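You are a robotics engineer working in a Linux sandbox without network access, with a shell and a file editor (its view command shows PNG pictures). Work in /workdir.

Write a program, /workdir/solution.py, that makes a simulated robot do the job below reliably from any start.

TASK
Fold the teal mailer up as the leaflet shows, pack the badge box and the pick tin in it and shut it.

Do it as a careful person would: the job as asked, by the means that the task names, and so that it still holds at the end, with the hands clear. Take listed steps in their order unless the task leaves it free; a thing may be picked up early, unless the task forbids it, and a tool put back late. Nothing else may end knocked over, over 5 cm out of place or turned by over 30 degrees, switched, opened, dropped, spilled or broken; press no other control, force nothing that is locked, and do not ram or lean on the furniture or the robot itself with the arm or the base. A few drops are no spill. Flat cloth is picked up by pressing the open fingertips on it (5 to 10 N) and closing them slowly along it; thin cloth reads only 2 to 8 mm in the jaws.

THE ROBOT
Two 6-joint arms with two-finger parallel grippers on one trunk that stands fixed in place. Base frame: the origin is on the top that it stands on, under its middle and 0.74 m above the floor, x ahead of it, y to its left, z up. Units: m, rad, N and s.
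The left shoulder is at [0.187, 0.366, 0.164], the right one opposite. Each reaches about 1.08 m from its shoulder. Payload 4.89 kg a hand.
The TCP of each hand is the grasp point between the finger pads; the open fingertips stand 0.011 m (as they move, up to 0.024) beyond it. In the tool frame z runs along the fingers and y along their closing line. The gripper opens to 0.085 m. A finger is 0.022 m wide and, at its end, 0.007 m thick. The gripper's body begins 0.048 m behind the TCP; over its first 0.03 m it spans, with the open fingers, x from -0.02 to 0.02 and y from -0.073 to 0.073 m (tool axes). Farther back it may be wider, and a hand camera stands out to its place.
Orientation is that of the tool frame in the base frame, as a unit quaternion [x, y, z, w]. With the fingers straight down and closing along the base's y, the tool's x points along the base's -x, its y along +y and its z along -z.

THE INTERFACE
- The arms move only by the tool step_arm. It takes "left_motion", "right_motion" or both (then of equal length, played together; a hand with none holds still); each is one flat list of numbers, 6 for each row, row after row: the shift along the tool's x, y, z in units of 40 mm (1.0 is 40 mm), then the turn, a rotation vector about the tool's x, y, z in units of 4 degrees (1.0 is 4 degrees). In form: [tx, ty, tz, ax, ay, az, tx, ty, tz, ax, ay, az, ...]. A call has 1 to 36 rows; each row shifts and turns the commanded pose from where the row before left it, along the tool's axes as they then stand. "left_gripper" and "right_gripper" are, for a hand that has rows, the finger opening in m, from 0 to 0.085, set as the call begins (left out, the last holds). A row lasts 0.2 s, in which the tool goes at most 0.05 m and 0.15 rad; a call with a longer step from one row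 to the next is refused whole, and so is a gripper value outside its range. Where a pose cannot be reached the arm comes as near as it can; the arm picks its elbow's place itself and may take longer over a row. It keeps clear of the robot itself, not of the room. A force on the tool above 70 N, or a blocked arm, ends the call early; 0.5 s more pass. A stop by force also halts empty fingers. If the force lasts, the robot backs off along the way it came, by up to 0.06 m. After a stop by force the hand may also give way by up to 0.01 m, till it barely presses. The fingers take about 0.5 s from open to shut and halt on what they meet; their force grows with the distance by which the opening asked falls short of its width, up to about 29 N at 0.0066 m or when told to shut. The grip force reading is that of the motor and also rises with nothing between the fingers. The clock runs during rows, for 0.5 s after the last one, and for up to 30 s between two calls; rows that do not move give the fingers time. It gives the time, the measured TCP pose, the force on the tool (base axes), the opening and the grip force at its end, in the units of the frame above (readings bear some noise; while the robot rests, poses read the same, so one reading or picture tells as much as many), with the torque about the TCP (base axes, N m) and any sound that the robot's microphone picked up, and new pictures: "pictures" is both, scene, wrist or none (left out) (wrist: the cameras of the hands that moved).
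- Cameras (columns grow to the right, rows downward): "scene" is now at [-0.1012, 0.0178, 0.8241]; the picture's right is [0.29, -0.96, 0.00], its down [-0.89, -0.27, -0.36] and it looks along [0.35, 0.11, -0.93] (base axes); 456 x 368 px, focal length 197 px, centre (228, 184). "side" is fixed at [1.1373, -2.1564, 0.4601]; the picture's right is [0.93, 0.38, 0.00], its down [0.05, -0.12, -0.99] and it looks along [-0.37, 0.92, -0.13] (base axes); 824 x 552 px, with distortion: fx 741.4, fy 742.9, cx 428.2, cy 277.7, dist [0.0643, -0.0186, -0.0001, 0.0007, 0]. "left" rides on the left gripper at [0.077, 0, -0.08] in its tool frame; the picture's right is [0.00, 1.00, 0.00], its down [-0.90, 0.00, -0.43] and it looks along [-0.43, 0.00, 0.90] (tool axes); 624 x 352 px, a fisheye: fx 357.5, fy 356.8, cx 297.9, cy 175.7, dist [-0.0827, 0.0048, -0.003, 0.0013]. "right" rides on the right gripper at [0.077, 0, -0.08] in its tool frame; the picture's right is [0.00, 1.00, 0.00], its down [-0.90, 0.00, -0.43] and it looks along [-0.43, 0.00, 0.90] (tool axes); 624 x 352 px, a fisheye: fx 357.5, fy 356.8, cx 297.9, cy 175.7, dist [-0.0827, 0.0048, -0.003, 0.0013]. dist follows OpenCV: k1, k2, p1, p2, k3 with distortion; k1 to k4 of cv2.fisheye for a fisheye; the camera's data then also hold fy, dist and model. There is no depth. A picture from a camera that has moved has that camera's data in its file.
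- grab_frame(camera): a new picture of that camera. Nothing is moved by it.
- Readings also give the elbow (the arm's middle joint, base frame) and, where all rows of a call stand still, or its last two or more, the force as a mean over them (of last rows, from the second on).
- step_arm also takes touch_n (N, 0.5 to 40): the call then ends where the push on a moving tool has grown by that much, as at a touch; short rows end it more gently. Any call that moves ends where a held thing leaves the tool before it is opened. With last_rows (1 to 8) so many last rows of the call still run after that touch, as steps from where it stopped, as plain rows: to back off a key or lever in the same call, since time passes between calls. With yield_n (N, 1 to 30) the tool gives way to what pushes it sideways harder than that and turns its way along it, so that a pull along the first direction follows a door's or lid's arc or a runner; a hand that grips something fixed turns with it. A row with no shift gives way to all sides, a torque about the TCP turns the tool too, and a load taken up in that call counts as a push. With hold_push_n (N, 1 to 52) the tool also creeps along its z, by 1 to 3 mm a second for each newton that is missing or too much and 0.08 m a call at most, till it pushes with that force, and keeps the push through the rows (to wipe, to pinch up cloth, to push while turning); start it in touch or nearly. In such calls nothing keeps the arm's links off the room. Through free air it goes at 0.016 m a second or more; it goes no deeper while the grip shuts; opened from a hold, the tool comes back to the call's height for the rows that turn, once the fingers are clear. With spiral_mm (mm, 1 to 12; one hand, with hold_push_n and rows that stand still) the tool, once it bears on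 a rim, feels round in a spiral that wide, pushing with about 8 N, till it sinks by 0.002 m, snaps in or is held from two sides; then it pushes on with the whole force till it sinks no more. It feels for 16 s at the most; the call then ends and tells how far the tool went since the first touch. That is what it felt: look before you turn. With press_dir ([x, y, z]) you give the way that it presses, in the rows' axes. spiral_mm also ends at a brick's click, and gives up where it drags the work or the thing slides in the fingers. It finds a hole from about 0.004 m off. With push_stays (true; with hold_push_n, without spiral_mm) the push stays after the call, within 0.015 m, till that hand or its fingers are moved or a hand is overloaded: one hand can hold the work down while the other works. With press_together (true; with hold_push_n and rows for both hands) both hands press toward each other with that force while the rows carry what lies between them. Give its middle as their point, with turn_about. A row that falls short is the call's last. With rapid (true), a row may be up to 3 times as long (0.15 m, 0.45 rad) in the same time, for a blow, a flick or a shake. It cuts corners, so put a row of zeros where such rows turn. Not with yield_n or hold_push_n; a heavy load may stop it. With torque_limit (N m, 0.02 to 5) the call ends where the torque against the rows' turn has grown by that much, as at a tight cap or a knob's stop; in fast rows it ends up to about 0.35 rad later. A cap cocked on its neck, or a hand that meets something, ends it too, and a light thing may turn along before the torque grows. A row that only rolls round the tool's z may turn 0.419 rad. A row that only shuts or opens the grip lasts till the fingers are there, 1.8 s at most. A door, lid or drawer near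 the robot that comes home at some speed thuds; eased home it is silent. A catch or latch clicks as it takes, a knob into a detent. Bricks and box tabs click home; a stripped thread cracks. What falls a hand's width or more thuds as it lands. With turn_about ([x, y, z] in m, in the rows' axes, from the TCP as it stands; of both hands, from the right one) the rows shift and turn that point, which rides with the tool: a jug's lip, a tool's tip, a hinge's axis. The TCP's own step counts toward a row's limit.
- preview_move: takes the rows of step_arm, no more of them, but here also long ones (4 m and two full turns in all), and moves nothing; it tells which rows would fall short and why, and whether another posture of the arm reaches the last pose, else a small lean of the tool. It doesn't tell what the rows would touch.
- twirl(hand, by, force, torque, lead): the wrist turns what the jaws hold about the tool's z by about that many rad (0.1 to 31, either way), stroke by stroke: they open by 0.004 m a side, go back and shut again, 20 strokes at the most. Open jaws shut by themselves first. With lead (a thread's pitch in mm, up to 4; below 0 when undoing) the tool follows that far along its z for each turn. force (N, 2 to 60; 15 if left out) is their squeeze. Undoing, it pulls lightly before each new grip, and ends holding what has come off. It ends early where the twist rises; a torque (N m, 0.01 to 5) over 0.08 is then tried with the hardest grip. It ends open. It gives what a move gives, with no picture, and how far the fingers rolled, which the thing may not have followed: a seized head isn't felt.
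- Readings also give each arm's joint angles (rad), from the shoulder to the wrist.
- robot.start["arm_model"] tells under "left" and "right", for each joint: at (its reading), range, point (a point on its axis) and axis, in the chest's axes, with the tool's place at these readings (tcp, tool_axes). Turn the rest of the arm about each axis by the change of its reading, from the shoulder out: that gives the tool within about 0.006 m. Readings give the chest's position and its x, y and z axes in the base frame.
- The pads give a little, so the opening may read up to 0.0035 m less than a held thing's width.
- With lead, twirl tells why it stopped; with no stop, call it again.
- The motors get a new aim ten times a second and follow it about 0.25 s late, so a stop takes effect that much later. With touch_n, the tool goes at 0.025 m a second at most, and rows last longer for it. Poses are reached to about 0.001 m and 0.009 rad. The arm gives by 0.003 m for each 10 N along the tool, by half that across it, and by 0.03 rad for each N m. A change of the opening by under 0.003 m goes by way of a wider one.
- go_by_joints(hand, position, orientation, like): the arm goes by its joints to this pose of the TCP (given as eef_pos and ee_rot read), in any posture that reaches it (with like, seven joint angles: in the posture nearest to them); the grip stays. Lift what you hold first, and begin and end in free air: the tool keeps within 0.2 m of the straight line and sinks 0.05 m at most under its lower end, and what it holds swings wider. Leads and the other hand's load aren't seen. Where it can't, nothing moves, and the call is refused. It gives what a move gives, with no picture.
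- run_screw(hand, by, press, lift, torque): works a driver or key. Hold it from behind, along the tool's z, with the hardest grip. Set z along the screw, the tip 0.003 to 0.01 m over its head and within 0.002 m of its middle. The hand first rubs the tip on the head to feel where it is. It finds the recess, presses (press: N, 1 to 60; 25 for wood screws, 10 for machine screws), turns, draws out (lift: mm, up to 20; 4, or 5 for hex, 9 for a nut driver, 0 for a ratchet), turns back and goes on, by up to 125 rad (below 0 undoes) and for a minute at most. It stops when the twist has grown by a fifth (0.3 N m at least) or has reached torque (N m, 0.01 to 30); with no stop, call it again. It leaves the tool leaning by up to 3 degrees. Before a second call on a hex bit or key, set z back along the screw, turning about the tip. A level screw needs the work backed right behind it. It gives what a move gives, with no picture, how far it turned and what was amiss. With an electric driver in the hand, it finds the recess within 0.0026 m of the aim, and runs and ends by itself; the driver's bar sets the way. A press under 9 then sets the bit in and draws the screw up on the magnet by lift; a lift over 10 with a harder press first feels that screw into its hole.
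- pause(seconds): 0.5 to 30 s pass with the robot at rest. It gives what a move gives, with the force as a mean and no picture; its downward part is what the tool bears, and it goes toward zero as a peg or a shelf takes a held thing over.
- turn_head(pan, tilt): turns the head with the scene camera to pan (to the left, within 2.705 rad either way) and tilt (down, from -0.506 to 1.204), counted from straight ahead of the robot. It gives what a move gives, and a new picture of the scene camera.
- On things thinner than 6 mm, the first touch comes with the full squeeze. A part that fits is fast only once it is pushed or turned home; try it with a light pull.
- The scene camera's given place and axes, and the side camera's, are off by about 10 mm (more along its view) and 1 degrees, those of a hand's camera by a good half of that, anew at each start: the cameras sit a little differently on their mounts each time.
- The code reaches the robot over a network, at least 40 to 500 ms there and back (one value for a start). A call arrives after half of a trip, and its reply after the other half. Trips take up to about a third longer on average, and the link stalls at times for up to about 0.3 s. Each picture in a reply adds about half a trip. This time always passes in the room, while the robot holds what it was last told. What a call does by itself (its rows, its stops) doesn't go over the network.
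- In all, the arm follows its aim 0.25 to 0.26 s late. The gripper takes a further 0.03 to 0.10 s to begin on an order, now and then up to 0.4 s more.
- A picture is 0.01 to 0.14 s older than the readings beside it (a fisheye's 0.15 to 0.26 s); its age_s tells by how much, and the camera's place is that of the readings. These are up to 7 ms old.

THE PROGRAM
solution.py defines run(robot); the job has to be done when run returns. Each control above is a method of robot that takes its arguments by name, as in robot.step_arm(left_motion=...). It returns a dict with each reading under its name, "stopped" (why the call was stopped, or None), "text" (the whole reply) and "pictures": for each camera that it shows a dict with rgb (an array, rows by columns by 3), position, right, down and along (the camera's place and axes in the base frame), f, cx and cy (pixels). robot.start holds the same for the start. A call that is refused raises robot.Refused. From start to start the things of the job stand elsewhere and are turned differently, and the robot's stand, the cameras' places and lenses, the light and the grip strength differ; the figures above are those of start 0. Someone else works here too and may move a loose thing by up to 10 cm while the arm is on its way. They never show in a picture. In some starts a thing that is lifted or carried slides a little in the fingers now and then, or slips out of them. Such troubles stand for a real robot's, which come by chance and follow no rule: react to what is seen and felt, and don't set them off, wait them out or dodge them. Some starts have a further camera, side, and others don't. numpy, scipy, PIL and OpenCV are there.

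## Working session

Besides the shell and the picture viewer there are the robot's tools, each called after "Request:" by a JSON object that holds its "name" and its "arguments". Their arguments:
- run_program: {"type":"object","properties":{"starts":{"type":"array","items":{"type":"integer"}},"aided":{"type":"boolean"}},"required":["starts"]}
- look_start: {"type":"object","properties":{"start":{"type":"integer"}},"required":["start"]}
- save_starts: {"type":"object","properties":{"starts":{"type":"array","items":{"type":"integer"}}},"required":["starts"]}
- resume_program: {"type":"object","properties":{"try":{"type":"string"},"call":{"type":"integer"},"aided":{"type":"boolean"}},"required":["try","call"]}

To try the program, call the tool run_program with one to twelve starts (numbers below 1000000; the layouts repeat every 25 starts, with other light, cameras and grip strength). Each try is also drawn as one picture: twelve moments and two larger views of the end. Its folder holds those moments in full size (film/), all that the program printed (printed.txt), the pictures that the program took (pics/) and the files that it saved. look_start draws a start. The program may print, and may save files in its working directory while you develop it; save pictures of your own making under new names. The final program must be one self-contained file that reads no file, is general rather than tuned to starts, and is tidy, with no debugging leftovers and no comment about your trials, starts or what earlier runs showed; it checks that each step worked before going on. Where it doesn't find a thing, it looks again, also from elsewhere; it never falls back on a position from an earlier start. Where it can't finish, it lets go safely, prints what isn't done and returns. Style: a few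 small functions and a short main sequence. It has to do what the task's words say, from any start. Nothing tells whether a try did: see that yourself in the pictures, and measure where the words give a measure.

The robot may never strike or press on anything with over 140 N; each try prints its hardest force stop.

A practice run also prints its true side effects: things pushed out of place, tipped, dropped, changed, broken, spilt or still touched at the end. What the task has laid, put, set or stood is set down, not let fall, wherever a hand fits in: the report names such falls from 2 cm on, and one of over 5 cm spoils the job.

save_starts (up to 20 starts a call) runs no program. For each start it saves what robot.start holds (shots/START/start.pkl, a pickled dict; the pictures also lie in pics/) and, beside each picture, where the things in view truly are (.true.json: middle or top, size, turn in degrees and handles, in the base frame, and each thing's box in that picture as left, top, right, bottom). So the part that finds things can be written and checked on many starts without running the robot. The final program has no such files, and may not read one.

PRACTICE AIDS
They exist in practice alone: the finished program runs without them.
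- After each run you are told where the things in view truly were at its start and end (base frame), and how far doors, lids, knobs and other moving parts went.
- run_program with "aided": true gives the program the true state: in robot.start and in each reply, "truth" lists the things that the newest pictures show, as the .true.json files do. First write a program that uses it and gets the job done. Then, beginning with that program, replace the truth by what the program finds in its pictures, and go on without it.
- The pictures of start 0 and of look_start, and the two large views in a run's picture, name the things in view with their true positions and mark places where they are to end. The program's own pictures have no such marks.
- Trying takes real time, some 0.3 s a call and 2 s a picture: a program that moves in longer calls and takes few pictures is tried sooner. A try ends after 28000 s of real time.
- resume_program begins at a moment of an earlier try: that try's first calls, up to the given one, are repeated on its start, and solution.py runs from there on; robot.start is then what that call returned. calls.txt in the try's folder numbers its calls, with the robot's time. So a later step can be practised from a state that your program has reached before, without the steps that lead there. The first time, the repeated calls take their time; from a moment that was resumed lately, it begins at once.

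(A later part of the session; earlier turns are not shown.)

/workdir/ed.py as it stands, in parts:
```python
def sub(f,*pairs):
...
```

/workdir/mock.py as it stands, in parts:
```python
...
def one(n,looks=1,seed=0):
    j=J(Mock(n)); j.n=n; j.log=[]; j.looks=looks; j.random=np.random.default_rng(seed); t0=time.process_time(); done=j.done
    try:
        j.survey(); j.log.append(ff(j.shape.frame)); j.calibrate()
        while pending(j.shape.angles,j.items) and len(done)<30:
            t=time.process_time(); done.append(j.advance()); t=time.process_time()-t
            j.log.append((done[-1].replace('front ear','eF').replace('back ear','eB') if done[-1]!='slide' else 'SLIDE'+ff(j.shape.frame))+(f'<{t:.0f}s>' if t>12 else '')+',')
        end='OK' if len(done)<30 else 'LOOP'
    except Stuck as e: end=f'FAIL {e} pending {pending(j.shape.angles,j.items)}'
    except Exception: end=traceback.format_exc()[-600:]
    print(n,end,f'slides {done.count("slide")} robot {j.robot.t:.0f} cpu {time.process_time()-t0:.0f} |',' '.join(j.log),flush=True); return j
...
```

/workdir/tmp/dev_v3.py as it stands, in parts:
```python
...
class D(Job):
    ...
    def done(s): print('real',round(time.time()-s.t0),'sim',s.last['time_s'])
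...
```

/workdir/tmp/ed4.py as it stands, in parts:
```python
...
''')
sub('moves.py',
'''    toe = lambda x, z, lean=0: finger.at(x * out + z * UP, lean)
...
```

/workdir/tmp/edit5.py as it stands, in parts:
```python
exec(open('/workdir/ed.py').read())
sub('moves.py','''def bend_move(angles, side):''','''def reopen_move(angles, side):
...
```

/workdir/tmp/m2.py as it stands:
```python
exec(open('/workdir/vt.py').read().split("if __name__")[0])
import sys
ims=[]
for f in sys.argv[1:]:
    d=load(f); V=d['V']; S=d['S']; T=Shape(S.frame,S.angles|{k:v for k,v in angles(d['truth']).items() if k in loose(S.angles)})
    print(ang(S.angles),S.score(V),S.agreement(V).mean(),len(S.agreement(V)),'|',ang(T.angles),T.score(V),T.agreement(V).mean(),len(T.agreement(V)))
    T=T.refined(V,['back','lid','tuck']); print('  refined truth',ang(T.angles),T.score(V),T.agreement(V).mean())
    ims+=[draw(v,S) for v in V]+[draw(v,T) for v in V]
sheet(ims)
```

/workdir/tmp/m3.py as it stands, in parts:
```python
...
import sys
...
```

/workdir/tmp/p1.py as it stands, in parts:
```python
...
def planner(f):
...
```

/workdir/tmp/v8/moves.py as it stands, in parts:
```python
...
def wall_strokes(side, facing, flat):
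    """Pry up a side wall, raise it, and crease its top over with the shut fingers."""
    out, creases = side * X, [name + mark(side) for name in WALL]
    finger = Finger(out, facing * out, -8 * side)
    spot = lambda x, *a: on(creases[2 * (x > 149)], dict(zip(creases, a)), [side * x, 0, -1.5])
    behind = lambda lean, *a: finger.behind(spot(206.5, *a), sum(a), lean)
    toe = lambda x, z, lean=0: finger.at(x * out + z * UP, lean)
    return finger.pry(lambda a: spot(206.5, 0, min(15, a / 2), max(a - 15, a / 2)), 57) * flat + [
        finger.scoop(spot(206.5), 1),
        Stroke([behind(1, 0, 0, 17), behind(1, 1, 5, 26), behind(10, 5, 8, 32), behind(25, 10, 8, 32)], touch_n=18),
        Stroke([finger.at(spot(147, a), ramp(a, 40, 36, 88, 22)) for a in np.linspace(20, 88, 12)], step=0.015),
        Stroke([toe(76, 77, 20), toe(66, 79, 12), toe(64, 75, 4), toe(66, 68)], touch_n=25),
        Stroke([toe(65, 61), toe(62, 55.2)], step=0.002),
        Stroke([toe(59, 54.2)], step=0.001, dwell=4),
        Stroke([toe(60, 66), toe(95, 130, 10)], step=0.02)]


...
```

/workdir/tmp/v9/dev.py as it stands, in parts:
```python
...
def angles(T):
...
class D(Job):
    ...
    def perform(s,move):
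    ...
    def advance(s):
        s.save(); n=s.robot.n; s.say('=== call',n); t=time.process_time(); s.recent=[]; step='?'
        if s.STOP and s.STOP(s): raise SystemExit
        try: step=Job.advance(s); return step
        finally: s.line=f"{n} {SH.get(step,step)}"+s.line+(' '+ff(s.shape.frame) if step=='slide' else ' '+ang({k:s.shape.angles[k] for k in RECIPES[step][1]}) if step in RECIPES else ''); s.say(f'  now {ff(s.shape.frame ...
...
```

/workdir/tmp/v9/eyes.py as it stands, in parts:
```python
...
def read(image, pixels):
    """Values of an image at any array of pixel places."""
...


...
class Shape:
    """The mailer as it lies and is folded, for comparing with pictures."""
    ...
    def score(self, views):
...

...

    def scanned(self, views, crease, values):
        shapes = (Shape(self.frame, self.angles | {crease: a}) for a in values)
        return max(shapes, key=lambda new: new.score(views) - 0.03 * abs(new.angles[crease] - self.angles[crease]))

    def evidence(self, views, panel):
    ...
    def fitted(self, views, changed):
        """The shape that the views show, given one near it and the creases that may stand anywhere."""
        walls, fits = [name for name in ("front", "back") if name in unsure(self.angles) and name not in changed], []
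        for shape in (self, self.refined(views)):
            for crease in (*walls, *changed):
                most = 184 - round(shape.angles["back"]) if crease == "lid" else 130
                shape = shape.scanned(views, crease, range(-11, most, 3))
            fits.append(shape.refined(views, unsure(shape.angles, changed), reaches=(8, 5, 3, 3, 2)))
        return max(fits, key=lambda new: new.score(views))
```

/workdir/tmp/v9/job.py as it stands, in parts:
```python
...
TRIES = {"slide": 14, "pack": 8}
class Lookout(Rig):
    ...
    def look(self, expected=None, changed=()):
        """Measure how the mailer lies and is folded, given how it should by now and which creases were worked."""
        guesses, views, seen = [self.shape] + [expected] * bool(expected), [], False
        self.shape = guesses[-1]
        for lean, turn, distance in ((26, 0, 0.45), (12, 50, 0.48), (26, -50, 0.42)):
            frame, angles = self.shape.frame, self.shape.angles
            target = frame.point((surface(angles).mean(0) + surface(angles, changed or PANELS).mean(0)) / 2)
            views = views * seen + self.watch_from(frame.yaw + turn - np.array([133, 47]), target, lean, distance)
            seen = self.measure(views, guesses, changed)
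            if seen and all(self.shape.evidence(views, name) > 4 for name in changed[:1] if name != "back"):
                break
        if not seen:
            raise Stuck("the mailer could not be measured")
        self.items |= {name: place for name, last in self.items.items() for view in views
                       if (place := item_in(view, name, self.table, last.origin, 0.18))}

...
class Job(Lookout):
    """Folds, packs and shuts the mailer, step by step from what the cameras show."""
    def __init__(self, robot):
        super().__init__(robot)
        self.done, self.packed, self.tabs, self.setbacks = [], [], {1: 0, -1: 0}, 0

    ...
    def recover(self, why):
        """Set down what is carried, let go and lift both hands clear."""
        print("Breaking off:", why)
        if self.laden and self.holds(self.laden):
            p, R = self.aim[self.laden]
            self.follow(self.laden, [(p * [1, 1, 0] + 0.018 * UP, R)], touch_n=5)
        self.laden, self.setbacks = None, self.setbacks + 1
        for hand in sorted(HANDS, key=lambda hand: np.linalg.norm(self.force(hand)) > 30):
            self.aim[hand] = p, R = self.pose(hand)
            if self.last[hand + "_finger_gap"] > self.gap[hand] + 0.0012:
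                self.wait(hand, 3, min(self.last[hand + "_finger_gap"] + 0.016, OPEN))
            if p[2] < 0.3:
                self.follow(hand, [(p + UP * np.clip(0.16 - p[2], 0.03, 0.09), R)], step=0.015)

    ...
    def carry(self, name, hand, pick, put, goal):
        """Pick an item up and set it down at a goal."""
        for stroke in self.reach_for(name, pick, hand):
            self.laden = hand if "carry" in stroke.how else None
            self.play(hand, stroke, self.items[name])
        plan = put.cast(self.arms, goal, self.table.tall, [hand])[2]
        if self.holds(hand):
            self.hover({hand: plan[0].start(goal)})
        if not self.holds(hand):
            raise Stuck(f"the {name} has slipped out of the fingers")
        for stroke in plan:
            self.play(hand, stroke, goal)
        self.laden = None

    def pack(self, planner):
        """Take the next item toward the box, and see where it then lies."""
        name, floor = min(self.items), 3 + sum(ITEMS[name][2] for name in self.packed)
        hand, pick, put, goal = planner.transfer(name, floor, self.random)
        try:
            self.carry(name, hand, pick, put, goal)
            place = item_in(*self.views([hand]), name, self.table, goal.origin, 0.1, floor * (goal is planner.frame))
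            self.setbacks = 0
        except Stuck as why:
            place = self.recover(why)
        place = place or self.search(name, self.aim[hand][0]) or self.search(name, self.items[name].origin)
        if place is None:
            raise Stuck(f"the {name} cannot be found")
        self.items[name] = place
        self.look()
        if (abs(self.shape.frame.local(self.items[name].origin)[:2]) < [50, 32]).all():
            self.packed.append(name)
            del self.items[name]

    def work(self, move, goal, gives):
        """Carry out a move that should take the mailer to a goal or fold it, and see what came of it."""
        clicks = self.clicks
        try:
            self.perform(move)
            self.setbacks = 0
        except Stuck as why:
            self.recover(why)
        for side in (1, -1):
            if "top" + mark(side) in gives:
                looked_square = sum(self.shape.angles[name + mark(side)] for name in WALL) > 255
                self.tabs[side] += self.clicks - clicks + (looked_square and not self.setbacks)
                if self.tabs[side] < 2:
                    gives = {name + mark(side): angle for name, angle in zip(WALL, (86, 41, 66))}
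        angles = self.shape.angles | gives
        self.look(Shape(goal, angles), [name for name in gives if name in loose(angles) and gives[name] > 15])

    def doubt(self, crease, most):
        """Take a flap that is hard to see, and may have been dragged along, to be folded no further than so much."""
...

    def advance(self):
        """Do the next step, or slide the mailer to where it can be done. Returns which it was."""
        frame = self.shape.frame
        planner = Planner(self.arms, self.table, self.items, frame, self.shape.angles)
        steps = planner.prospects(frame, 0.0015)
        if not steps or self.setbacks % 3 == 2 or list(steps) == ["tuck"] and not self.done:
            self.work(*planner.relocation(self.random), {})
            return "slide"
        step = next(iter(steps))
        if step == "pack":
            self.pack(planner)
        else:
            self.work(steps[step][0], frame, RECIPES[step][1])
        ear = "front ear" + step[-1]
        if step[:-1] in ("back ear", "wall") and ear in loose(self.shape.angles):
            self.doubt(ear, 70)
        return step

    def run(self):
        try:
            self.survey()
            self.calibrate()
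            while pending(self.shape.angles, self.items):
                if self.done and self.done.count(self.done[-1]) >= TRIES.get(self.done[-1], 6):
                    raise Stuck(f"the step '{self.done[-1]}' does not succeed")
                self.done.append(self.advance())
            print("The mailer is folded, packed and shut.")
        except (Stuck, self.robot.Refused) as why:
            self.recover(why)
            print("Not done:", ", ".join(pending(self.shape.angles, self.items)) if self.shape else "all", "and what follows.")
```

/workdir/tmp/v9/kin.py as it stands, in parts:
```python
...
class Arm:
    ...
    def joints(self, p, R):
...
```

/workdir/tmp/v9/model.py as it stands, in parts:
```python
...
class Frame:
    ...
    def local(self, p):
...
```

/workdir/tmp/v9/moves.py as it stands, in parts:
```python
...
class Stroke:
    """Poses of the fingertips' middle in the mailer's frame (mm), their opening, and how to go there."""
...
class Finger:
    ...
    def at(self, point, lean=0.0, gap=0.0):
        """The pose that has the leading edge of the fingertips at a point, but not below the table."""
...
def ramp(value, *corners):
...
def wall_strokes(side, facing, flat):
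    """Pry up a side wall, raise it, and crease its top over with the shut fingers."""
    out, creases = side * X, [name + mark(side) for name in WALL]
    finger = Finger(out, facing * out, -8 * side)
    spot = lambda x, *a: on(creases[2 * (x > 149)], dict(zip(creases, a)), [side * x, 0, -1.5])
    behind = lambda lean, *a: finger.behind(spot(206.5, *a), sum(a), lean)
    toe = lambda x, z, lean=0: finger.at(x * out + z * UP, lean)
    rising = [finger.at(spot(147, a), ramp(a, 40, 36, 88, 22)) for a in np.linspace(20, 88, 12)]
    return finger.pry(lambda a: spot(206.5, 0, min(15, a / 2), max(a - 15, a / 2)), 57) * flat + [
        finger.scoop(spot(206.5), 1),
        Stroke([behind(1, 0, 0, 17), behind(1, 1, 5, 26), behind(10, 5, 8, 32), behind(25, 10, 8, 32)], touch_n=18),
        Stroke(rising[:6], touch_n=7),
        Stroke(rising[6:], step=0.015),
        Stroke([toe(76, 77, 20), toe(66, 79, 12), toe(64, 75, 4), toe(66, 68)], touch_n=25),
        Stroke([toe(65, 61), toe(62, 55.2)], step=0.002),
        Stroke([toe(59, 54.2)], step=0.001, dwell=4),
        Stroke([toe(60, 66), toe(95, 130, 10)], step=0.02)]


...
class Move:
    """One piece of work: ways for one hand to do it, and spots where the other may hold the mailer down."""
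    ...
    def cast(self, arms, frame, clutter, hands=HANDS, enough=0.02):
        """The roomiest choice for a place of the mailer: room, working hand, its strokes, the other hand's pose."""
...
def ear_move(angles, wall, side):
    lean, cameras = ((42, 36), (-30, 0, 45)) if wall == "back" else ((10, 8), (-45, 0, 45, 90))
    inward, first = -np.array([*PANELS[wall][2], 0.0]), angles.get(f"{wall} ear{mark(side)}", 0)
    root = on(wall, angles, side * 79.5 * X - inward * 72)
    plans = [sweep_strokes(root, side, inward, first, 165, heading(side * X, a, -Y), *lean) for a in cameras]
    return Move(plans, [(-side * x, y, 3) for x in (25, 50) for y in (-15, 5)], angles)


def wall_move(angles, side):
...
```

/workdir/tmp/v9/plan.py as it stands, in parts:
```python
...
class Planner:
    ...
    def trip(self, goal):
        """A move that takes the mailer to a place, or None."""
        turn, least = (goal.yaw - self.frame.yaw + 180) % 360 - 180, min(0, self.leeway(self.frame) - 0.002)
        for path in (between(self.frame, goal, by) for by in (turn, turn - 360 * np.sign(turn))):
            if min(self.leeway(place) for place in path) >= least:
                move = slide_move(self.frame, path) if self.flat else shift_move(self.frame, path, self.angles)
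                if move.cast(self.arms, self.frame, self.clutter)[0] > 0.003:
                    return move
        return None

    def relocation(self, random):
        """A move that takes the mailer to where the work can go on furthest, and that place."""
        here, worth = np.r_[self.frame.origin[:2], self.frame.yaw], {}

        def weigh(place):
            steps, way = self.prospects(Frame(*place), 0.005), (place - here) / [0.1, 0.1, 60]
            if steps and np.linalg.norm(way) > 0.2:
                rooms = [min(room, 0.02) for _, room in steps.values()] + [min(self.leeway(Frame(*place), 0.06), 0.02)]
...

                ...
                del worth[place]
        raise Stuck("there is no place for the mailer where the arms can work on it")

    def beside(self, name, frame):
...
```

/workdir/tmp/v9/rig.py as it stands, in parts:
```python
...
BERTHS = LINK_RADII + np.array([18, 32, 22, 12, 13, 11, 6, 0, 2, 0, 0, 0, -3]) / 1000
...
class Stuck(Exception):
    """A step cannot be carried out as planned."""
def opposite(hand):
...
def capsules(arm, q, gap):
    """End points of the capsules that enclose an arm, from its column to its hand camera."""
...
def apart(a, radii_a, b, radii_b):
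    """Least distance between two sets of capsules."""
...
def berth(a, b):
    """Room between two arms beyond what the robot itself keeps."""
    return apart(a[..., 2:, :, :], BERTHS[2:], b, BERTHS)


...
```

```bash
cd /workdir; export OMP_NUM_THREADS=1 OPENBLAS_NUM_THREADS=1; cat > tmp/p2.py <<'E'
exec(open('/workdir/tmp/p1.py').read().split("if __name__")[0])
P,d=planner('runs/085_start3011/state0521.pkl'); m=wall_move(P.angles,1); room,h,plan,hold=m.cast(P.arms,P.frame,P.clutter); fr=P.frame
o=P.arms[opposite(h)]; p,R=Stroke([hold]).way(fr)[0]; Lo=capsules(o,o.joints(p,R),0); print(np.degrees(o.joints(p,R)))
W=plan[0].way(fr)[-1:]+plan[1].way(fr)
for (a,A),(b,B) in zip(W,W[1:]):
    for t in np.linspace(0,1,7):
        p=a+t*(b-a); R=A@Rotation.from_rotvec(t*Rotation.from_matrix(A.T@B).as_rotvec()).as_matrix(); q=P.arms[h].joints(p,R); L=capsules(P.arms[h],q,0)
        c=sorted((round(1000*apart(L[i:i+1],BERTHS[i:i+1],Lo[j:j+1],BERTHS[j:j+1])),i,j) for i in range(13) for j in range(13))[:4]
        print(fv(fr.local(p)),fv(np.degrees(q)),c)
E
python tmp/p2.py; sed -n "/=== call 565$/,/=== call/p;/=== call 663$/,/=== call/p" runs/085_start3011/log.txt | cut -c1-250 | grep -v fit; grep -h "out of reach" runs/08[345]*/log.txt | cut -c1-200 | sed 's/row [0-9]*//g' | sort | uniq -c | sort -rn | head -20
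```

```text
[ 15.22    6.988 144.147 158.552  70.298 -68.885]
(45 101 269) (36 0 101 101 90 -14) [(138, 9, 6), (143, 11, 6), (150, 9, 7), (151, 8, 6)]
(47 68 270) (41 1 101 102 93 -8) [(120, 9, 6), (125, 11, 6), (129, 8, 6), (132, 9, 7)]
(50 35 270) (47 1 100 102 97 -3) [(108, 9, 6), (112, 11, 6), (113, 8, 6), (121, 9, 5)]
(52 2 271) (52 3 99 101 100 3) [(97, 9, 6), (99, 9, 5), (101, 11, 6), (102, 8, 6)]
(55 -32 272) (58 5 97 99 103 8) [(82, 9, 5), (86, 9, 6), (87, 11, 5), (90, 11, 6)]
(58 -65 272) (63 7 94 97 106 14) [(65, 6, 2), (72, 9, 5), (74, 11, 5), (77, 7, 2)]
(60 -98 273) (67 10 91 94 109 19) [(21, 6, 2), (33, 7, 2), (42, 6, 3), (54, 7, 3)]
(60 -98 273) (67 10 91 94 109 19) [(21, 6, 2), (33, 7, 2), (42, 6, 3), (54, 7, 3)]
(60 -99 246) (67 11 94 98 109 19) [(22, 6, 2), (34, 7, 2), (55, 6, 3), (55, 8, 5)]
(60 -100 219) (68 12 96 102 109 19) [(24, 6, 2), (36, 7, 2), (42, 8, 5), (47, 8, 6)]
(60 -101 193) (68 13 99 106 109 19) [(26, 6, 2), (32, 8, 5), (37, 8, 6), (38, 7, 2)]
(60 -102 166) (68 15 101 109 109 19) [(28, 6, 2), (28, 8, 5), (33, 8, 6), (40, 7, 2)]
(60 -102 139) (68 16 103 113 109 19) [(27, 8, 5), (29, 6, 2), (32, 7, 5), (32, 8, 6)]
(60 -103 113) (68 18 105 117 109 19) [(25, 7, 5), (26, 8, 5), (30, 7, 6), (31, 6, 2)]
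(60 -103 113) (68 18 105 117 109 19) [(25, 7, 5), (26, 8, 5), (30, 7, 6), (31, 6, 2)]
(60 -103 105) (68 19 105 118 109 19) [(24, 7, 5), (26, 8, 5), (29, 7, 6), (31, 8, 6)]
(60 -102 98) (68 20 106 119 109 19) [(24, 7, 5), (26, 8, 5), (29, 7, 6), (31, 8, 6)]
(60 -102 90) (68 20 107 120 109 19) [(23, 7, 5), (26, 8, 5), (28, 7, 6), (31, 8, 6)]
(60 -101 83) (68 21 107 121 109 19) [(24, 7, 5), (27, 8, 5), (29, 7, 6), (31, 6, 5)]
(60 -101 75) (68 21 107 122 109 19) [(24, 7, 5), (27, 8, 5), (28, 6, 5), (29, 7, 6)]
(60 -100 68) (68 22 108 124 109 19) [(24, 7, 5), (25, 6, 5), (29, 7, 6), (29, 8, 5)]
(60 -100 68) (68 22 108 124 109 19) [(24, 7, 5), (25, 6, 5), (29, 7, 6), (29, 8, 5)]
(60 -97 68) (67 22 108 124 109 19) [(24, 6, 5), (24, 7, 5), (29, 6, 6), (29, 7, 6)]
(60 -94 68) (67 22 108 124 109 18) [(23, 7, 5), (24, 6, 5), (28, 7, 6), (29, 6, 6)]
(60 -91 68) (67 22 109 124 109 18) [(23, 6, 5), (23, 7, 5), (28, 6, 6), (28, 7, 6)]
(60 -88 68) (66 21 109 124 109 18) [(23, 6, 5), (23, 7, 5), (28, 6, 6), (28, 7, 6)]
(60 -85 68) (66 21 109 125 109 18) [(22, 6, 5), (23, 7, 5), (27, 6, 6), (28, 7, 6)]
(60 -82 68) (66 21 110 125 109 17) [(22, 6, 5), (23, 7, 5), (27, 6, 6), (28, 7, 6)]
=== call 565
r13
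  plan 0 ('(-45 5 7)', '(-0.7 -0.7 -0.4)', '(-0.25 -0.25)')
  575 - l (-45 6 11) g0 F(-0 -0 0)   M(-0 -2 -0 0)
  576 - l (-45 5 6) g0 F(3 0 41)   M(-0 -2 -0 0)
  577 0 r (43 100 245) g0 F(-1 1 0)  H42/28 M(-0 -2 -0 0)
    text: right hand out of reach, approached as far as the arm can: row 7 (row 7: the arm would meet the other arm; short by 0.009 m and 0.017 rad)
  578 1 r (58 -79 250) g0 F(1 0 1)  H40/28 M(-0 -2 -0 0)
[the right hand stopped: fell short]
    text: right hand out of reach, approached as far as the arm can: row 1 (row 1: the arm would meet the other arm; short by 0.01 m and 0.0 rad)
-> 90% (27 1 54) err(0.7 1.3 0.1) i-45/21 t--19/-0 eF+90/93
  now (0.326 0.078 -130) F=75 B=88 tuck=14 eF+=70 eB+=84 o+=-6 t+=-15 i+=32 eF-=81 eB-=77 o-=5 t-=-19 i-=45 t=1379 cpu=9
=== call 587
=== call 663
r14
  plan 0 ('(-45 5 7)', '(-0.7 -0.7 -0.4)', '(-0.25 -0.25)')
  674 - l (-46 6 11) g0 F(0 1 -0)   
  675 - l (-46 5 6) g0 F(7 1 41)   
  676 0 r (45 102 246) g0 F(0 0 -1) B=88 H42/29 
    text: right hand out of reach, approached as far as the arm can: row 7 (row 7: the arm would meet the other arm; short by 0.011 m and 0.017 rad)
  677 1 r (58 -80 250) g0 F(-1 1 -0)  H42/29 
[the right hand stopped: fell short]
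    text: right hand out of reach, approached as far as the arm can: row 1 (row 1: the arm would meet the other arm; short by 0.013 m and 0.0 rad)
-> 92% (28 1 54) err(0.9 0.9 -0.1) i-44/21 t--19/-0 eF+90/93
  now (0.326 0.079 -129) F=86 B=87 tuck=14 eF+=70 eB+=84 o+=-6 t+=-15 i+=32 eF-=81 eB-=76 o-=5 t-=-19 i-=44 t=1588 cpu=8
=== call 686
      4     text: left hand out of reach, approached as far as the arm can:  (: the arm would meet the robot's body; short by 0.006 m and 0.0 rad)
      3     text: right hand out of reach, approached as far as the arm can:  (: the arm would meet the robot's body; short by 0.014 m and 0.0 rad)
      2     text: right hand out of reach, approached as far as the arm can:  (: the arm would meet the robot's body; short by 0.013 m and 0.0 rad)
      2     text: right hand out of reach, approached as far as the arm can:  (: the arm would meet the other arm; short by 0.012 m and 0.017 rad)
      1     text: right hand out of reach, approached as far as the arm can:  (: the arm would meet the robot's body; short by 0.015 m and 0.0 rad)
      1     text: right hand out of reach, approached as far as the arm can:  (: the arm would meet the robot's body; short by 0.01 m and 0.017 rad)
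      1     text: right hand out of reach, approached as far as the arm can:  (: the arm would meet the robot's body; short by 0.003 m and 0.0 rad)
      1     text: right hand out of reach, approached as far as the arm can:  (: the arm would meet the robot's body; short by 0.0 m and 0.0 rad)
      1     text: right hand out of reach, approached as far as the arm can:  (: the arm would meet the other arm; short by 0.013 m and 0.0 rad)
      1     text: right hand out of reach, approached as far as the arm can:  (: the arm would meet the other arm; short by 0.011 m and 0.017 rad)
      1     text: right hand out of reach, approached as far as the arm can:  (: the arm would meet the other arm; short by 0.01 m and 0.0 rad)
      1     text: right hand out of reach, approached as far as the arm can:  (: the arm would meet the other arm; short by 0.009 m and 0.017 rad)
      1     text: right hand out of reach, approached as far as the arm can:  (: the arm would meet the other arm; short by 0.004 m and 0.0 rad)
      1     text: left hand out of reach, approached as far as the arm can:  (: the arm would meet the robot's body; short by 0.009 m and 0.017 rad)
      1     text: left hand out of reach, approached as far as the arm can:  (: the arm would meet the robot's body; short by 0.008 m and 0.017 rad)
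```

```bash
cd /workdir; export OMP_NUM_THREADS=1 OPENBLAS_NUM_THREADS=1; ls runs/085_start3011/*look* | sed -n 8,16p; python tmp/m2.py $(ls runs/085_start3011/v0330*look* runs/085_start3011/v0350*look*)
```

```text
runs/085_start3011/v0269_18look.pkl
runs/085_start3011/v0291_20look.pkl
runs/085_start3011/v0309_22look.pkl
runs/085_start3011/v0330_24look.pkl
runs/085_start3011/v0350_26look.pkl
runs/085_start3011/v0386_28look.pkl
runs/085_start3011/v0404_30look.pkl
runs/085_start3011/v0425_32look.pkl
runs/085_start3011/v0445_34look.pkl
F=121 B=73 tuck=11 eF+=87 eB+=79 eF-=-6 eB-=80 1396.9556 0.87709427 387 | F=73 B=74 tuck=11 eF+=88 eB+=81 eF-=-12 eB-=80 1382.419 0.8297169 428
  refined truth F=73 B=72 tuck=11 eF+=88 eB+=81 eF-=-12 eB-=80 1382.5677 0.82854265
F=71 B=75 tuck=11 eF+=87 eB+=75 eF-=82 eB-=80 1447.0822 0.8935363 405 | F=72 B=75 tuck=11 eF+=88 eB+=63 eF-=-12 eB-=80 1445.3853 0.89582545 406
  refined truth F=72 B=74 tuck=11 eF+=88 eB+=63 eF-=-12 eB-=80 1445.0872 0.895519
```

View /workdir/tmp/s.png

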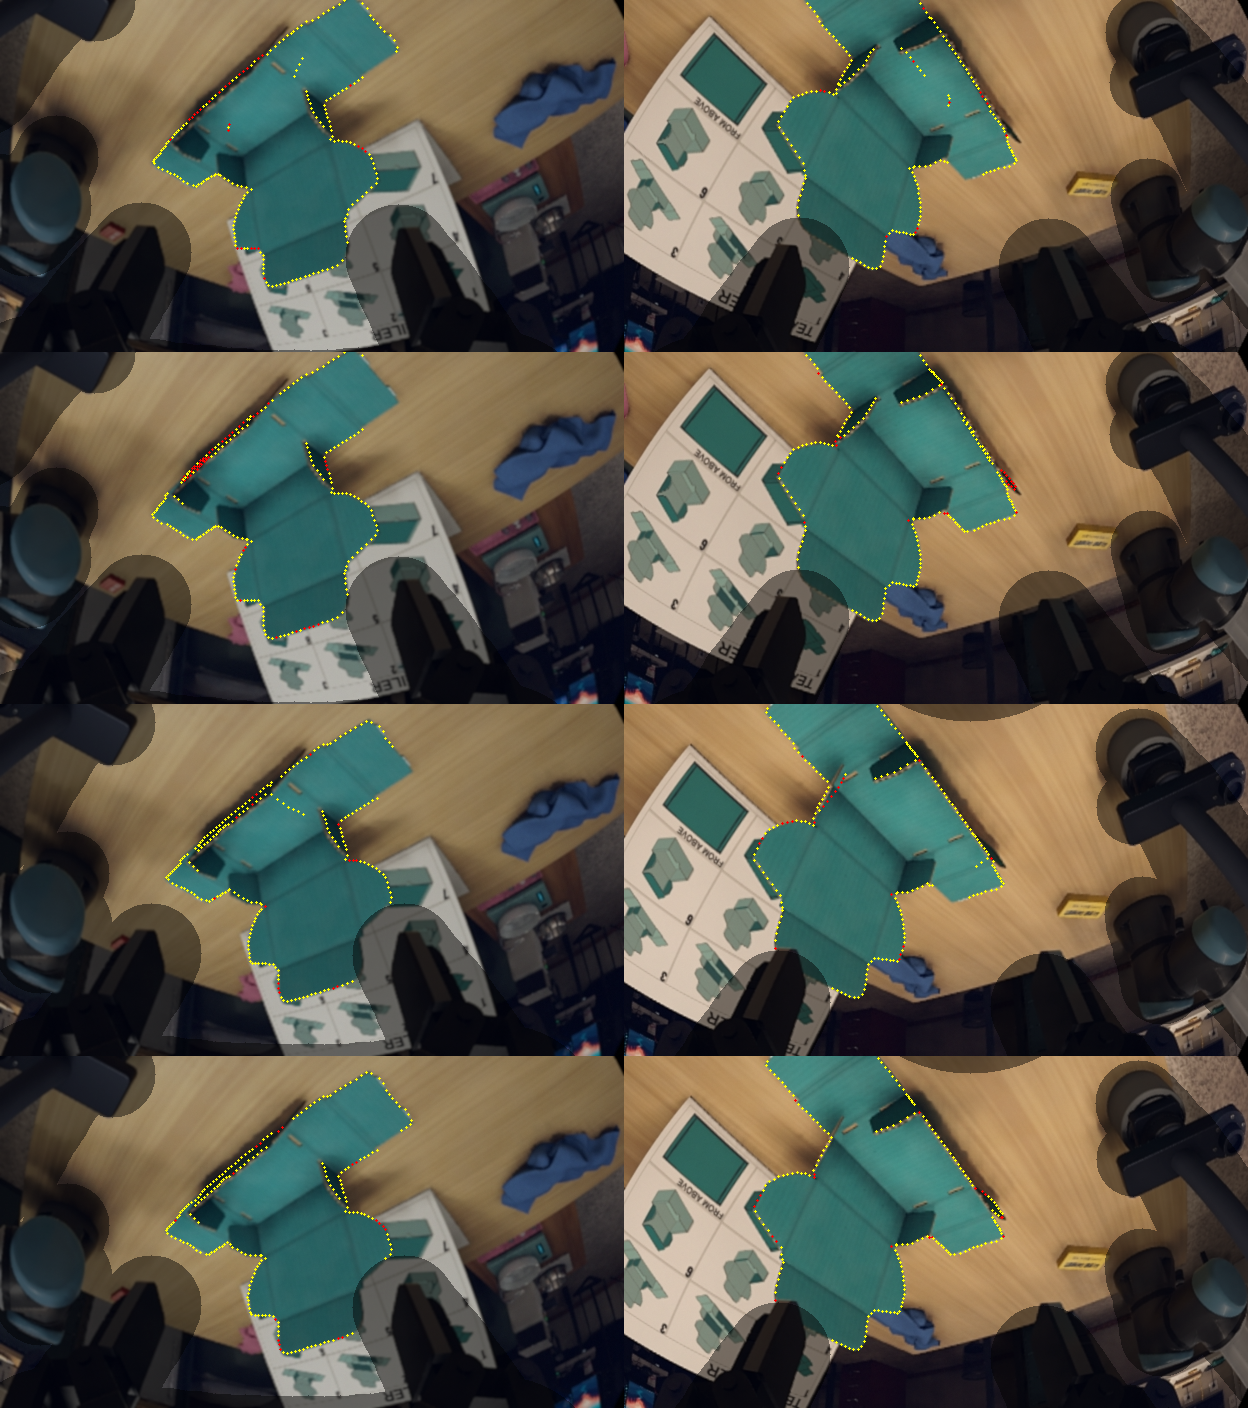

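```bash
cd /workdir; export OMP_NUM_THREADS=1 OPENBLAS_NUM_THREADS=1; cat ed.py; grep -hoE "^[0-9]+ (w[+-]|bend|shut|eB[+-]|eF[+-]|F|tuck) [lr][0-9]+ -> [0-9]+% \([0-9]+" runs/084*/printed.txt runs/085*/printed.txt | awk '{gsub(/[+-]/,"",$2); gsub(/\(/,"",$6); a[$2]=a[$2]" "$6} END{for(k in a) print k, a[k]}'
cat > tmp/ed5.py <<'E'
exec(open('/workdir/ed.py').read())
sub('moves.py','''    rising = [finger.at(spot(147, a), ramp(a, 40, 36, 88, 22)) for a in np.linspace(20, 88, 12)]
''','','''        Stroke(rising[:6], touch_n=7),
        Stroke(rising[6:], step=0.015),
''','''        Stroke([finger.at(spot(147, a), ramp(a, 40, 36, 88, 22)) for a in np.linspace(20, 88, 12)], step=0.015),
''','''    return Move(plans, [(-side * x, y, 3) for x in (25, 50) for y in (-15, 5)], angles)
''','''    yielding = angles | {"back": min(angles["back"], 80)} if wall == "front" else angles
    return Move(plans, [(-side * x, y, 3) for x in (25, 50) for y in (-15, 5)], yielding, [angles])
''')
sub('rig.py','''    return apart(a[..., 2:, :, :], BERTHS[2:], b, BERTHS)
''','''    return apart(a[..., 2:, :, :], BERTHS[2:], b, BERTHS + 0.025 * (np.arange(len(BERTHS)) == 2))
''')
sub('eyes.py','''    def scanned(self, views, crease, values):
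        shapes = (Shape(self.frame, self.angles | {crease: a}) for a in values)
        return max(shapes, key=lambda new: new.score(views) - 0.03 * abs(new.angles[crease] - self.angles[crease]))
''','''    def scanned(self, views, crease, worked):
        """The best shape among those that have a crease at any angle where it can rest."""
        least = -11 if "ear" in crease else 0 if worked else 45
        most = 184 - round(self.angles["back"]) if crease == "lid" else 112 if crease[:-1] in ("inner", "wing") else 100
        shapes, cost = (Shape(self.frame, self.angles | {crease: a}) for a in range(least, most, 3)), 0.03 if worked else 0.2
        return max(shapes, key=lambda new: new.score(views) - cost * abs(new.angles[crease] - self.angles[crease]))
''','''                most = 184 - round(shape.angles["back"]) if crease == "lid" else 130
                shape = shape.scanned(views, crease, range(-11, most, 3))
''','''                shape = shape.scanned(views, crease, crease in changed)
''')
sub('plan.py','''    def relocation(self, random):
        """A move that takes the mailer to where the work can go on furthest, and that place."""''','''    def relocation(self, random, least):
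        """A move that takes the mailer, by at least so far, to where the work can go on furthest, and that place."""''',
'np.linalg.norm(way) > 0.2:','np.linalg.norm(way) > least:',
'''        raise Stuck("there is no place for the mailer where the arms can work on it")
''','''        return None
''')
sub('job.py','> 4 for name in changed[:1]','> 10 for name in changed[:1]',
'self.done, self.packed, self.tabs, self.setbacks = [], [], {1: 0, -1: 0}, 0','self.done, self.setbacks, self.packed, self.tabs = [], [], [], {1: 0, -1: 0}',
'        self.laden, self.setbacks = None, self.setbacks + 1\n','        self.laden = None\n        self.setbacks += self.done[-1:]\n',
'''floor * (goal is planner.frame))
            self.setbacks = 0
''','''floor * (goal is planner.frame))
''',
'''        clicks = self.clicks
        try:
            self.perform(move)
            self.setbacks = 0
''','''        clicks, setbacks = self.clicks, len(self.setbacks)
        try:
            self.perform(move)
''','(looked_square and not self.setbacks)','(looked_square and len(self.setbacks) == setbacks)',
'''        """Do the next step, or slide the mailer to where it can be done. Returns which it was."""
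''','''        """Do the next step, or slide the mailer to where it can be done."""
''',
'''        if not steps or self.setbacks % 3 == 2 or list(steps) == ["tuck"] and not self.done:
            self.work(*planner.relocation(self.random), {})
            return "slide"
        step = next(iter(steps))
        if step == "pack":
''','''        step, trip = next(iter(steps), None), None
        stalled = any(self.setbacks.count(name) > 1 for name in steps)
        if not steps or stalled or list(steps) == ["tuck"] and not self.done:
            trip, self.setbacks = planner.relocation(self.random, 0.6 if stalled else 0.2), []
        if not trip and not steps:
            raise Stuck("there is no place for the mailer where the arms can work on it")
        step = "slide" if trip else step
        if self.done.count(step) >= TRIES.get(step, 6):
            raise Stuck(f"the step '{step}' does not succeed")
        self.done.append(step)
        if trip:
            self.work(*trip, {})
        elif step == "pack":
''','''            self.doubt(ear, 70)
        return step
''','''            self.doubt(ear, 70)
''','''                if self.done and self.done.count(self.done[-1]) >= TRIES.get(self.done[-1], 6):
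                    raise Stuck(f"the step '{self.done[-1]}' does not succeed")
                self.done.append(self.advance())
''','''                self.advance()
''')
sub('dev.py','try: step=Job.advance(s); return step','try: Job.advance(s); step=s.done[-1]')
sub('mock.py','done.append(j.advance())','j.advance()')
E
python tmp/ed5.py; (timeout 500 python tmp/m3.py 3 'runs/085_start30[12]*/*look.pkl' > tmp/m3a.txt &); timeout 500 python mock.py 1 11 18 19 20 | cut -c1-600; grep -c . tmp/m3a.txt; grep -v "new {}" tmp/m3a.txt | cut -c1-220
```

```text
def sub(f,*pairs):
    s=open(f).read()
    for a,b in zip(pairs[::2],pairs[1::2]):
        assert s.count(a)==1,(f,a,s.count(a))
        s=s.replace(a,b)
    open(f,'w').write(s)
shut  43 42 42 42 44 28 42 42 43 43
w  30 36 31 30 33 34 36 27 28 29 36 37 30 28 34 31 23 33 34 36
eF  9 8 9 6 9 8 8 7 9 4 9 7 9 8 9 6 10 6 9 6 3 9 7 9 6 5 6 9 6 9 9 6 9 9 9 7 8 9 7 9 6 9 9 9 10 5 5 9 0 21 0 16 16 8 7 7 8 9 9 7 5 5 5 5 13 4 6 14 12 11 10 10 9 8 9
tuck  63 60 60 58 64 64 60 53 54 60 57 45 54 57 59 60 59 64 64 58 64 64 64 64
F  94 91 93 94 93 94 94 93 90 92 94 92 95 94 94 92 45 45 93 45 92 45 47
bend  56 55 76 72 42 69 62 61 75 80
eB  23 20 23 23 23 21 21 23 21 23 22 22 21 21 20 17 23 23 22 19 22 23 24 21 23 22 22 23 23 26 21 23 24 23 19 21 22 21 22 19 27 21 18 7 23 20 23
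11 OK slides 6 robot 962 cpu 61 | (0.058 -0.150 -83) r15 SLIDE(0.085 -0.187 -41)<12s>, l43 tuck, l51 SLIDE(0.181 -0.173 -79), r25 back, r25 front, l59 SLIDE(0.217 -0.139 -106), l20 eB-, l19 eF-, r22 SLIDE(0.187 -0.143 -8), l20 eB+, l17 eF+, l88 SLIDE(0.196 -0.090 14), l4 wall+, l85 SLIDE(0.231 -0.036 99), r21 wall-, badge:r pack, pick :r pack, l36 wing+, r34 wing-, r26 bend, r30 shut,
18 OK slides 2 robot 834 cpu 40 | (0.111 -0.192 -118) l22 SLIDE(0.196 -0.101 -165)<20s>, r30 tuck, l25 back, l37 front, l14 eB-, l27 eF-, l32 SLIDE(0.292 -0.145 116), l4 eB+, l40 eF+, r16 wall-, l25 wall+, badge:r pack, pick :r(0.370 -0.600 46) pack, pick :r pack, l26 wing+, r30 wing-, r6 bend, r27 shut,
19 OK slides 4 robot 898 cpu 77 | (0.465 -0.003 73) l22 SLIDE(0.499 0.009 97)<34s>, l29 tuck, r26 back, r27 front, r35 eB-, r29 eF-, l37 SLIDE(0.461 -0.036 79), l12 eB+, l21 eF+, r16 wall-, l57 SLIDE(0.395 -0.020 90)<12s>, l18 wall+, badge:r pack, l84 SLIDE(0.383 -0.008 76), pick :r(0.550 0.330 118) pack, pick :r pack, l60 wing+, r62 wing-, r49 bend, r30 shut,
20 OK slides 4 robot 923 cpu 66 | (0.369 -0.093 24) r65 SLIDE(0.354 -0.120 0)<30s>, l34 tuck, l24 back, r5 front, r18 eB+, r25 eF+, l41 SLIDE(0.406 -0.124 -24), l36 SLIDE(0.406 -0.098 -22), r7 eB-, l37 eF-, r8 wall+, r8 wall-, badge:l pack, pick :l pack, r49 wing+, l35 wing-, l26 SLIDE(0.415 -0.072 -31), r23 bend, r18 shut,
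39
same 085_start3010/v0327_22look.pkl ['outer-'] True 93% 0.3 0.1 old {'i-': (7, 24)} new {'i-': (8, 24)} 3s
same 085_start3011/v0245_16look.pkl ['front'] True 86% 0.8 0.8 old {'eF-': (-1, -11)} new {'eF-': (-1, -11)} 1s
DIFF 085_start3011/v0386_28look.pkl ['outer-'] True 94% 1.2 1.6 old {'eF-': (82, -11), 'i-': (45, 21)} new {'eF-': (82, -11)} 3s
DIFF 085_start3011/v0445_34look.pkl ['front ear+'] True 93% 0.1 0.1 old {'eF-': (70, -11), 'eF+': (109, 93), 'i-': (44, 21)} new {'eF-': (70, -11), 'i-': (44, 21)} 2s
same 085_start3011/v0488_39look.pkl [] True 91% 0.9 0.9 old {'i-': (44, 21), 't-': (-19, 0)} new {'i-': (44, 21), 't-': (-19, 0)} 1s
same 085_start3011/v0587_49look.pkl ['outer+'] True 89% 1.4 0.9 old {'i-': (45, 21), 't-': (-19, 0)} new {'i-': (44, 21), 't-': (-19, 0)} 3s
same 085_start3011/v0646_55look.pkl ['front ear+'] True 94% 1.0 1.0 old {'F': (72, 88), 'i-': (43, 21), 't-': (-19, 0)} new {'F': (72, 88), 'i-': (44, 21), 't-': (-19, 0)} 2s
same 085_start3011/v0709_61look.pkl ['front ear+'] True 87% 1.0 1.0 old {'i-': (45, 21), 't-': (-19, 0)} new {'i-': (45, 21), 't-': (-19, 0)} 2s
DIFF 085_start3017/v0361_26look.pkl ['outer+'] True 96% 0.5 1.2 old {'i+': (7, 23)} new {'F': (66, 88), 'i+': (31, 23)} 3s
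same 085_start3018/v0365_26look.pkl ['front ear+'] True 96% 0.4 0.3 old {'i+': (14, 21), 't+': (10, 0)} new {'i+': (14, 21), 't+': (10, 0)} 2s
DIFF 085_start3018/v0440_32look.pkl ['outer+'] True 95% 0.4 0.5 old {} new {'i+': (32, 21)} 3s
same 085_start3018/v0508_38look.pkl ['front ear+'] True 96% 0.5 0.6 old {'t+': (12, 0)} new {'t+': (12, 0)} 2s
DIFF 085_start3020/v0361_24look.pkl ['outer+'] True 95% 0.7 0.8 old {'i+': (41, 22), 't+': (-14, 0)} new {'i+': (31, 22)} 3s
same 085_start3020/v0434_30look.pkl ['front ear+'] True 96% 0.9 0.9 old {'i+': (42, 22), 't+': (-15, 0)} new {'i+': (42, 22), 't+': (-15, 0)} 2s
DIFF 085_start3020/v0511_36look.pkl ['outer+'] True 95% 1.2 1.1 old {'i+': (46, 22), 't+': (-17, 0)} new {'i+': (31, 22)} 3s
same 085_start3024/v0358_24look.pkl ['outer+'] True 97% 1.6 1.3 old {'i+': (14, 22)} new {'i+': (31, 22)} 3s
```

```bash
cd /workdir; export OMP_NUM_THREADS=1 OPENBLAS_NUM_THREADS=1; grep -n "def scanned" -A8 eyes.py; grep -n "def advance" -A32 job.py
cat > tmp/ed6.py <<'E'
exec(open('/workdir/ed.py').read())
sub('eyes.py','def scanned(self, views, crease, worked):','def scanned(self, views, crease):',
'''        least = -11 if "ear" in crease else 0 if worked else 45
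''','''        upright = crease in ("front", "back") and self.angles[crease] > 58
        least, cost = (46, 0.2) if upright else (-11 if "ear" in crease else 1, 0.03)
''','''        shapes, cost = (Shape(self.frame, self.angles | {crease: a}) for a in range(least, most, 3)), 0.03 if worked else 0.2
''','''        shapes = (Shape(self.frame, self.angles | {crease: a}) for a in range(least, most, 3))
''','shape.scanned(views, crease, crease in changed)','shape.scanned(views, crease)')
E
python tmp/ed6.py; (timeout 400 python tmp/m3.py 4 'runs/084*/*look.pkl' > tmp/m3b.txt &); timeout 400 python tmp/m3.py 1 'runs/085_start3011/v03[35]0*look.pkl' 'runs/085_start3017/*look.pkl' 'runs/085_start3024/*look.pkl' 'runs/084_start2016/v06*look.pkl' 'runs/084_start2121/v03*look.pkl' 'runs/084_start2323/v0[345]*look.pkl' | grep -v "new {}" | cut -c1-220; sleep 45; grep -c . tmp/m3b.txt; grep -v "new {}" tmp/m3b.txt | cut -c1-220
```

```text
174:    def scanned(self, views, crease, worked):
175-        """The best shape among those that have a crease at any angle where it can rest."""
176-        least = -11 if "ear" in crease else 0 if worked else 45
177-        most = 184 - round(self.angles["back"]) if crease == "lid" else 112 if crease[:-1] in ("inner", "wing") else 100
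178-        shapes, cost = (Shape(self.frame, self.angles | {crease: a}) for a in range(least, most, 3)), 0.03 if worked else 0.2
179-        return max(shapes, key=lambda new: new.score(views) - cost * abs(new.angles[crease] - self.angles[crease]))
180-
181-    def evidence(self, views, panel):
182-        """How many points on a panel's edges the views bear out."""
287:    def advance(self):
288-        """Do the next step, or slide the mailer to where it can be done."""
289-        frame = self.shape.frame
290-        planner = Planner(self.arms, self.table, self.items, frame, self.shape.angles)
291-        steps = planner.prospects(frame, 0.0015)
292-        step, trip = next(iter(steps), None), None
293-        stalled = any(self.setbacks.count(name) > 1 for name in steps)
294-        if not steps or stalled or list(steps) == ["tuck"] and not self.done:
295-            trip, self.setbacks = planner.relocation(self.random, 0.6 if stalled else 0.2), []
296-        if not trip and not steps:
297-            raise Stuck("there is no place for the mailer where the arms can work on it")
298-        step = "slide" if trip else step
299-        if self.done.count(step) >= TRIES.get(step, 6):
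300-            raise Stuck(f"the step '{step}' does not succeed")
301-        self.done.append(step)
302-        if trip:
303-            self.work(*trip, {})
304-        elif step == "pack":
305-            self.pack(planner)
306-        else:
307-            self.work(steps[step][0], frame, RECIPES[step][1])
308-        ear = "front ear" + step[-1]
309-        if step[:-1] in ("back ear", "wall") and ear in loose(self.shape.angles):
310-            self.doubt(ear, 70)
311-
312-    def run(self):
313-        try:
314-            self.survey()
315-            self.calibrate()
316-            while pending(self.shape.angles, self.items):
317-                self.advance()
318-            print("The mailer is folded, packed and shut.")
319-        except (Stuck, self.robot.Refused) as why:
same 084_start2121/v0380_24look.pkl ['outer-'] True 92% 1.3 1.3 old {'i-': (12, 26), 't-': (21, 8)} new {'i-': (9, 26), 't-': (25, 8)} 3s
same 084_start2121/v0396_26look.pkl [] True 89% 1.2 1.2 old {'i-': (12, 26), 't-': (25, 8)} new {'i-': (12, 26), 't-': (25, 8)} 1s
same 084_start2323/v0327_24look.pkl ['back ear-'] True 94% 1.4 1.4 old {'eF-': (79, 66)} new {'eF-': (79, 66)} 2s
same 084_start2323/v0384_26look.pkl ['outer+'] True 93% 1.9 1.9 old {'eF-': (79, 66), 't+': (88, 71), 'eF+': (82, 90), 'i+': (67, 108)} new {'eF-': (79, 66), 't+': (88, 71), 'eF+': (82, 90), 'i+': (67, 108)} 3s
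same 084_start2323/v0421_28look.pkl ['front'] True 90% 2.0 2.0 old {'eF-': (78, 66)} new {'eF-': (78, 66)} 1s
same 084_start2323/v0488_32look.pkl [] True 88% 2.1 2.1 old {'i-': (-8, 18)} new {'i-': (-8, 18)} 1s
same 084_start2323/v0506_34look.pkl [] True 92% 2.5 2.5 old {'i-': (-8, 18)} new {'i-': (-8, 18)} 1s
same 084_start2323/v0528_36look.pkl ['back ear-'] True 94% 2.3 2.3 old {'i-': (-8, 18)} new {'i-': (-8, 18)} 2s
same 084_start2323/v0552_38look.pkl ['front ear-'] True 96% 1.8 1.8 old {'i-': (-8, 18)} new {'i-': (-8, 18)} 2s
DIFF 085_start3011/v0330_24look.pkl ['back ear-'] True 88% 1.4 1.4 old {'F': (121, 73)} new {'eF-': (-3, -12), 'F': (94, 73)} 2s
same 085_start3011/v0350_26look.pkl ['front ear-'] True 89% 1.5 1.5 old {'eB+': (75, 63), 'eF-': (82, -12)} new {'eB+': (75, 63), 'eF-': (82, -12)} 2s
same 085_start3017/v0313_22look.pkl ['outer+'] True 95% 0.9 0.9 old {'i+': (7, 23)} new {'i+': (7, 23)} 3s
same 085_start3017/v0335_24look.pkl ['front ear+'] True 95% 1.2 1.2 old {'i+': (7, 23), 't+': (16, 0)} new {'i+': (7, 23), 't+': (16, 0)} 2s
same 085_start3017/v0361_26look.pkl ['outer+'] True 96% 0.5 0.5 old {'i+': (7, 23)} new {'i+': (7, 23)} 3s
57
same 084_start1400/v0203_12look.pkl ['back ear+'] True 83% 1.8 1.8 old {'w+': (0, 55)} new {'w+': (0, 55)} 2s
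same 084_start1400/v0279_20look.pkl [] True 88% 1.6 1.6 old {'w+': (0, 55)} new {'w+': (0, 55)} 1s
same 084_start1400/v0417_28look.pkl ['front'] True 89% 1.8 1.8 old {'w+': (0, 19), 'eF-': (81, 68)} new {'w+': (0, 19), 'eF-': (81, 68)} 1s
same 084_start1400/v0564_35look.pkl [] True 89% 1.7 1.7 old {'w+': (0, 19)} new {'w+': (0, 19)} 0s
same 084_start1400/v0665_43look.pkl [] True 88% 1.8 1.8 old {'w+': (0, 19)} new {'w+': (0, 19)} 0s
same 084_start2121/v0396_26look.pkl [] True 89% 1.2 1.2 old {'i-': (12, 26), 't-': (25, 8)} new {'i-': (12, 26), 't-': (25, 8)} 1s
same 084_start2222/v0294_20look.pkl ['back ear-'] True 92% 0.5 0.4 old {'eF-': (83, 90)} new {'eF-': (83, 90)} 2s
same 084_start2323/v0327_24look.pkl ['back ear-'] True 94% 1.4 1.4 old {'eF-': (79, 66)} new {'eF-': (79, 66)} 2s
same 084_start2323/v0488_32look.pkl [] True 88% 2.1 2.1 old {'i-': (-8, 18)} new {'i-': (-8, 18)} 1s
```

```bash
cd /workdir; mkdir -p tmp/v10; cp kin.py rig.py model.py moves.py eyes.py table.py plan.py job.py dev.py tmp/v10/; export OMP_NUM_THREADS=1 OPENBLAS_NUM_THREADS=1; timeout 200 python mock.py 0 5 | cut -c1-400
```

```text
5 OK slides 1 robot 560 cpu 43 | (0.269 0.132 125) r22 SLIDE(0.309 0.127 69)<33s>, l15 tuck, l29 back, r41 front, l6 eB+, l18 eF+, r24 eB-, r40 eF-, l16 wall+, r24 wall-, badge:l pack, pick :r pack, l33 wing+, r39 wing-, r32 bend, r17 shut,
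```

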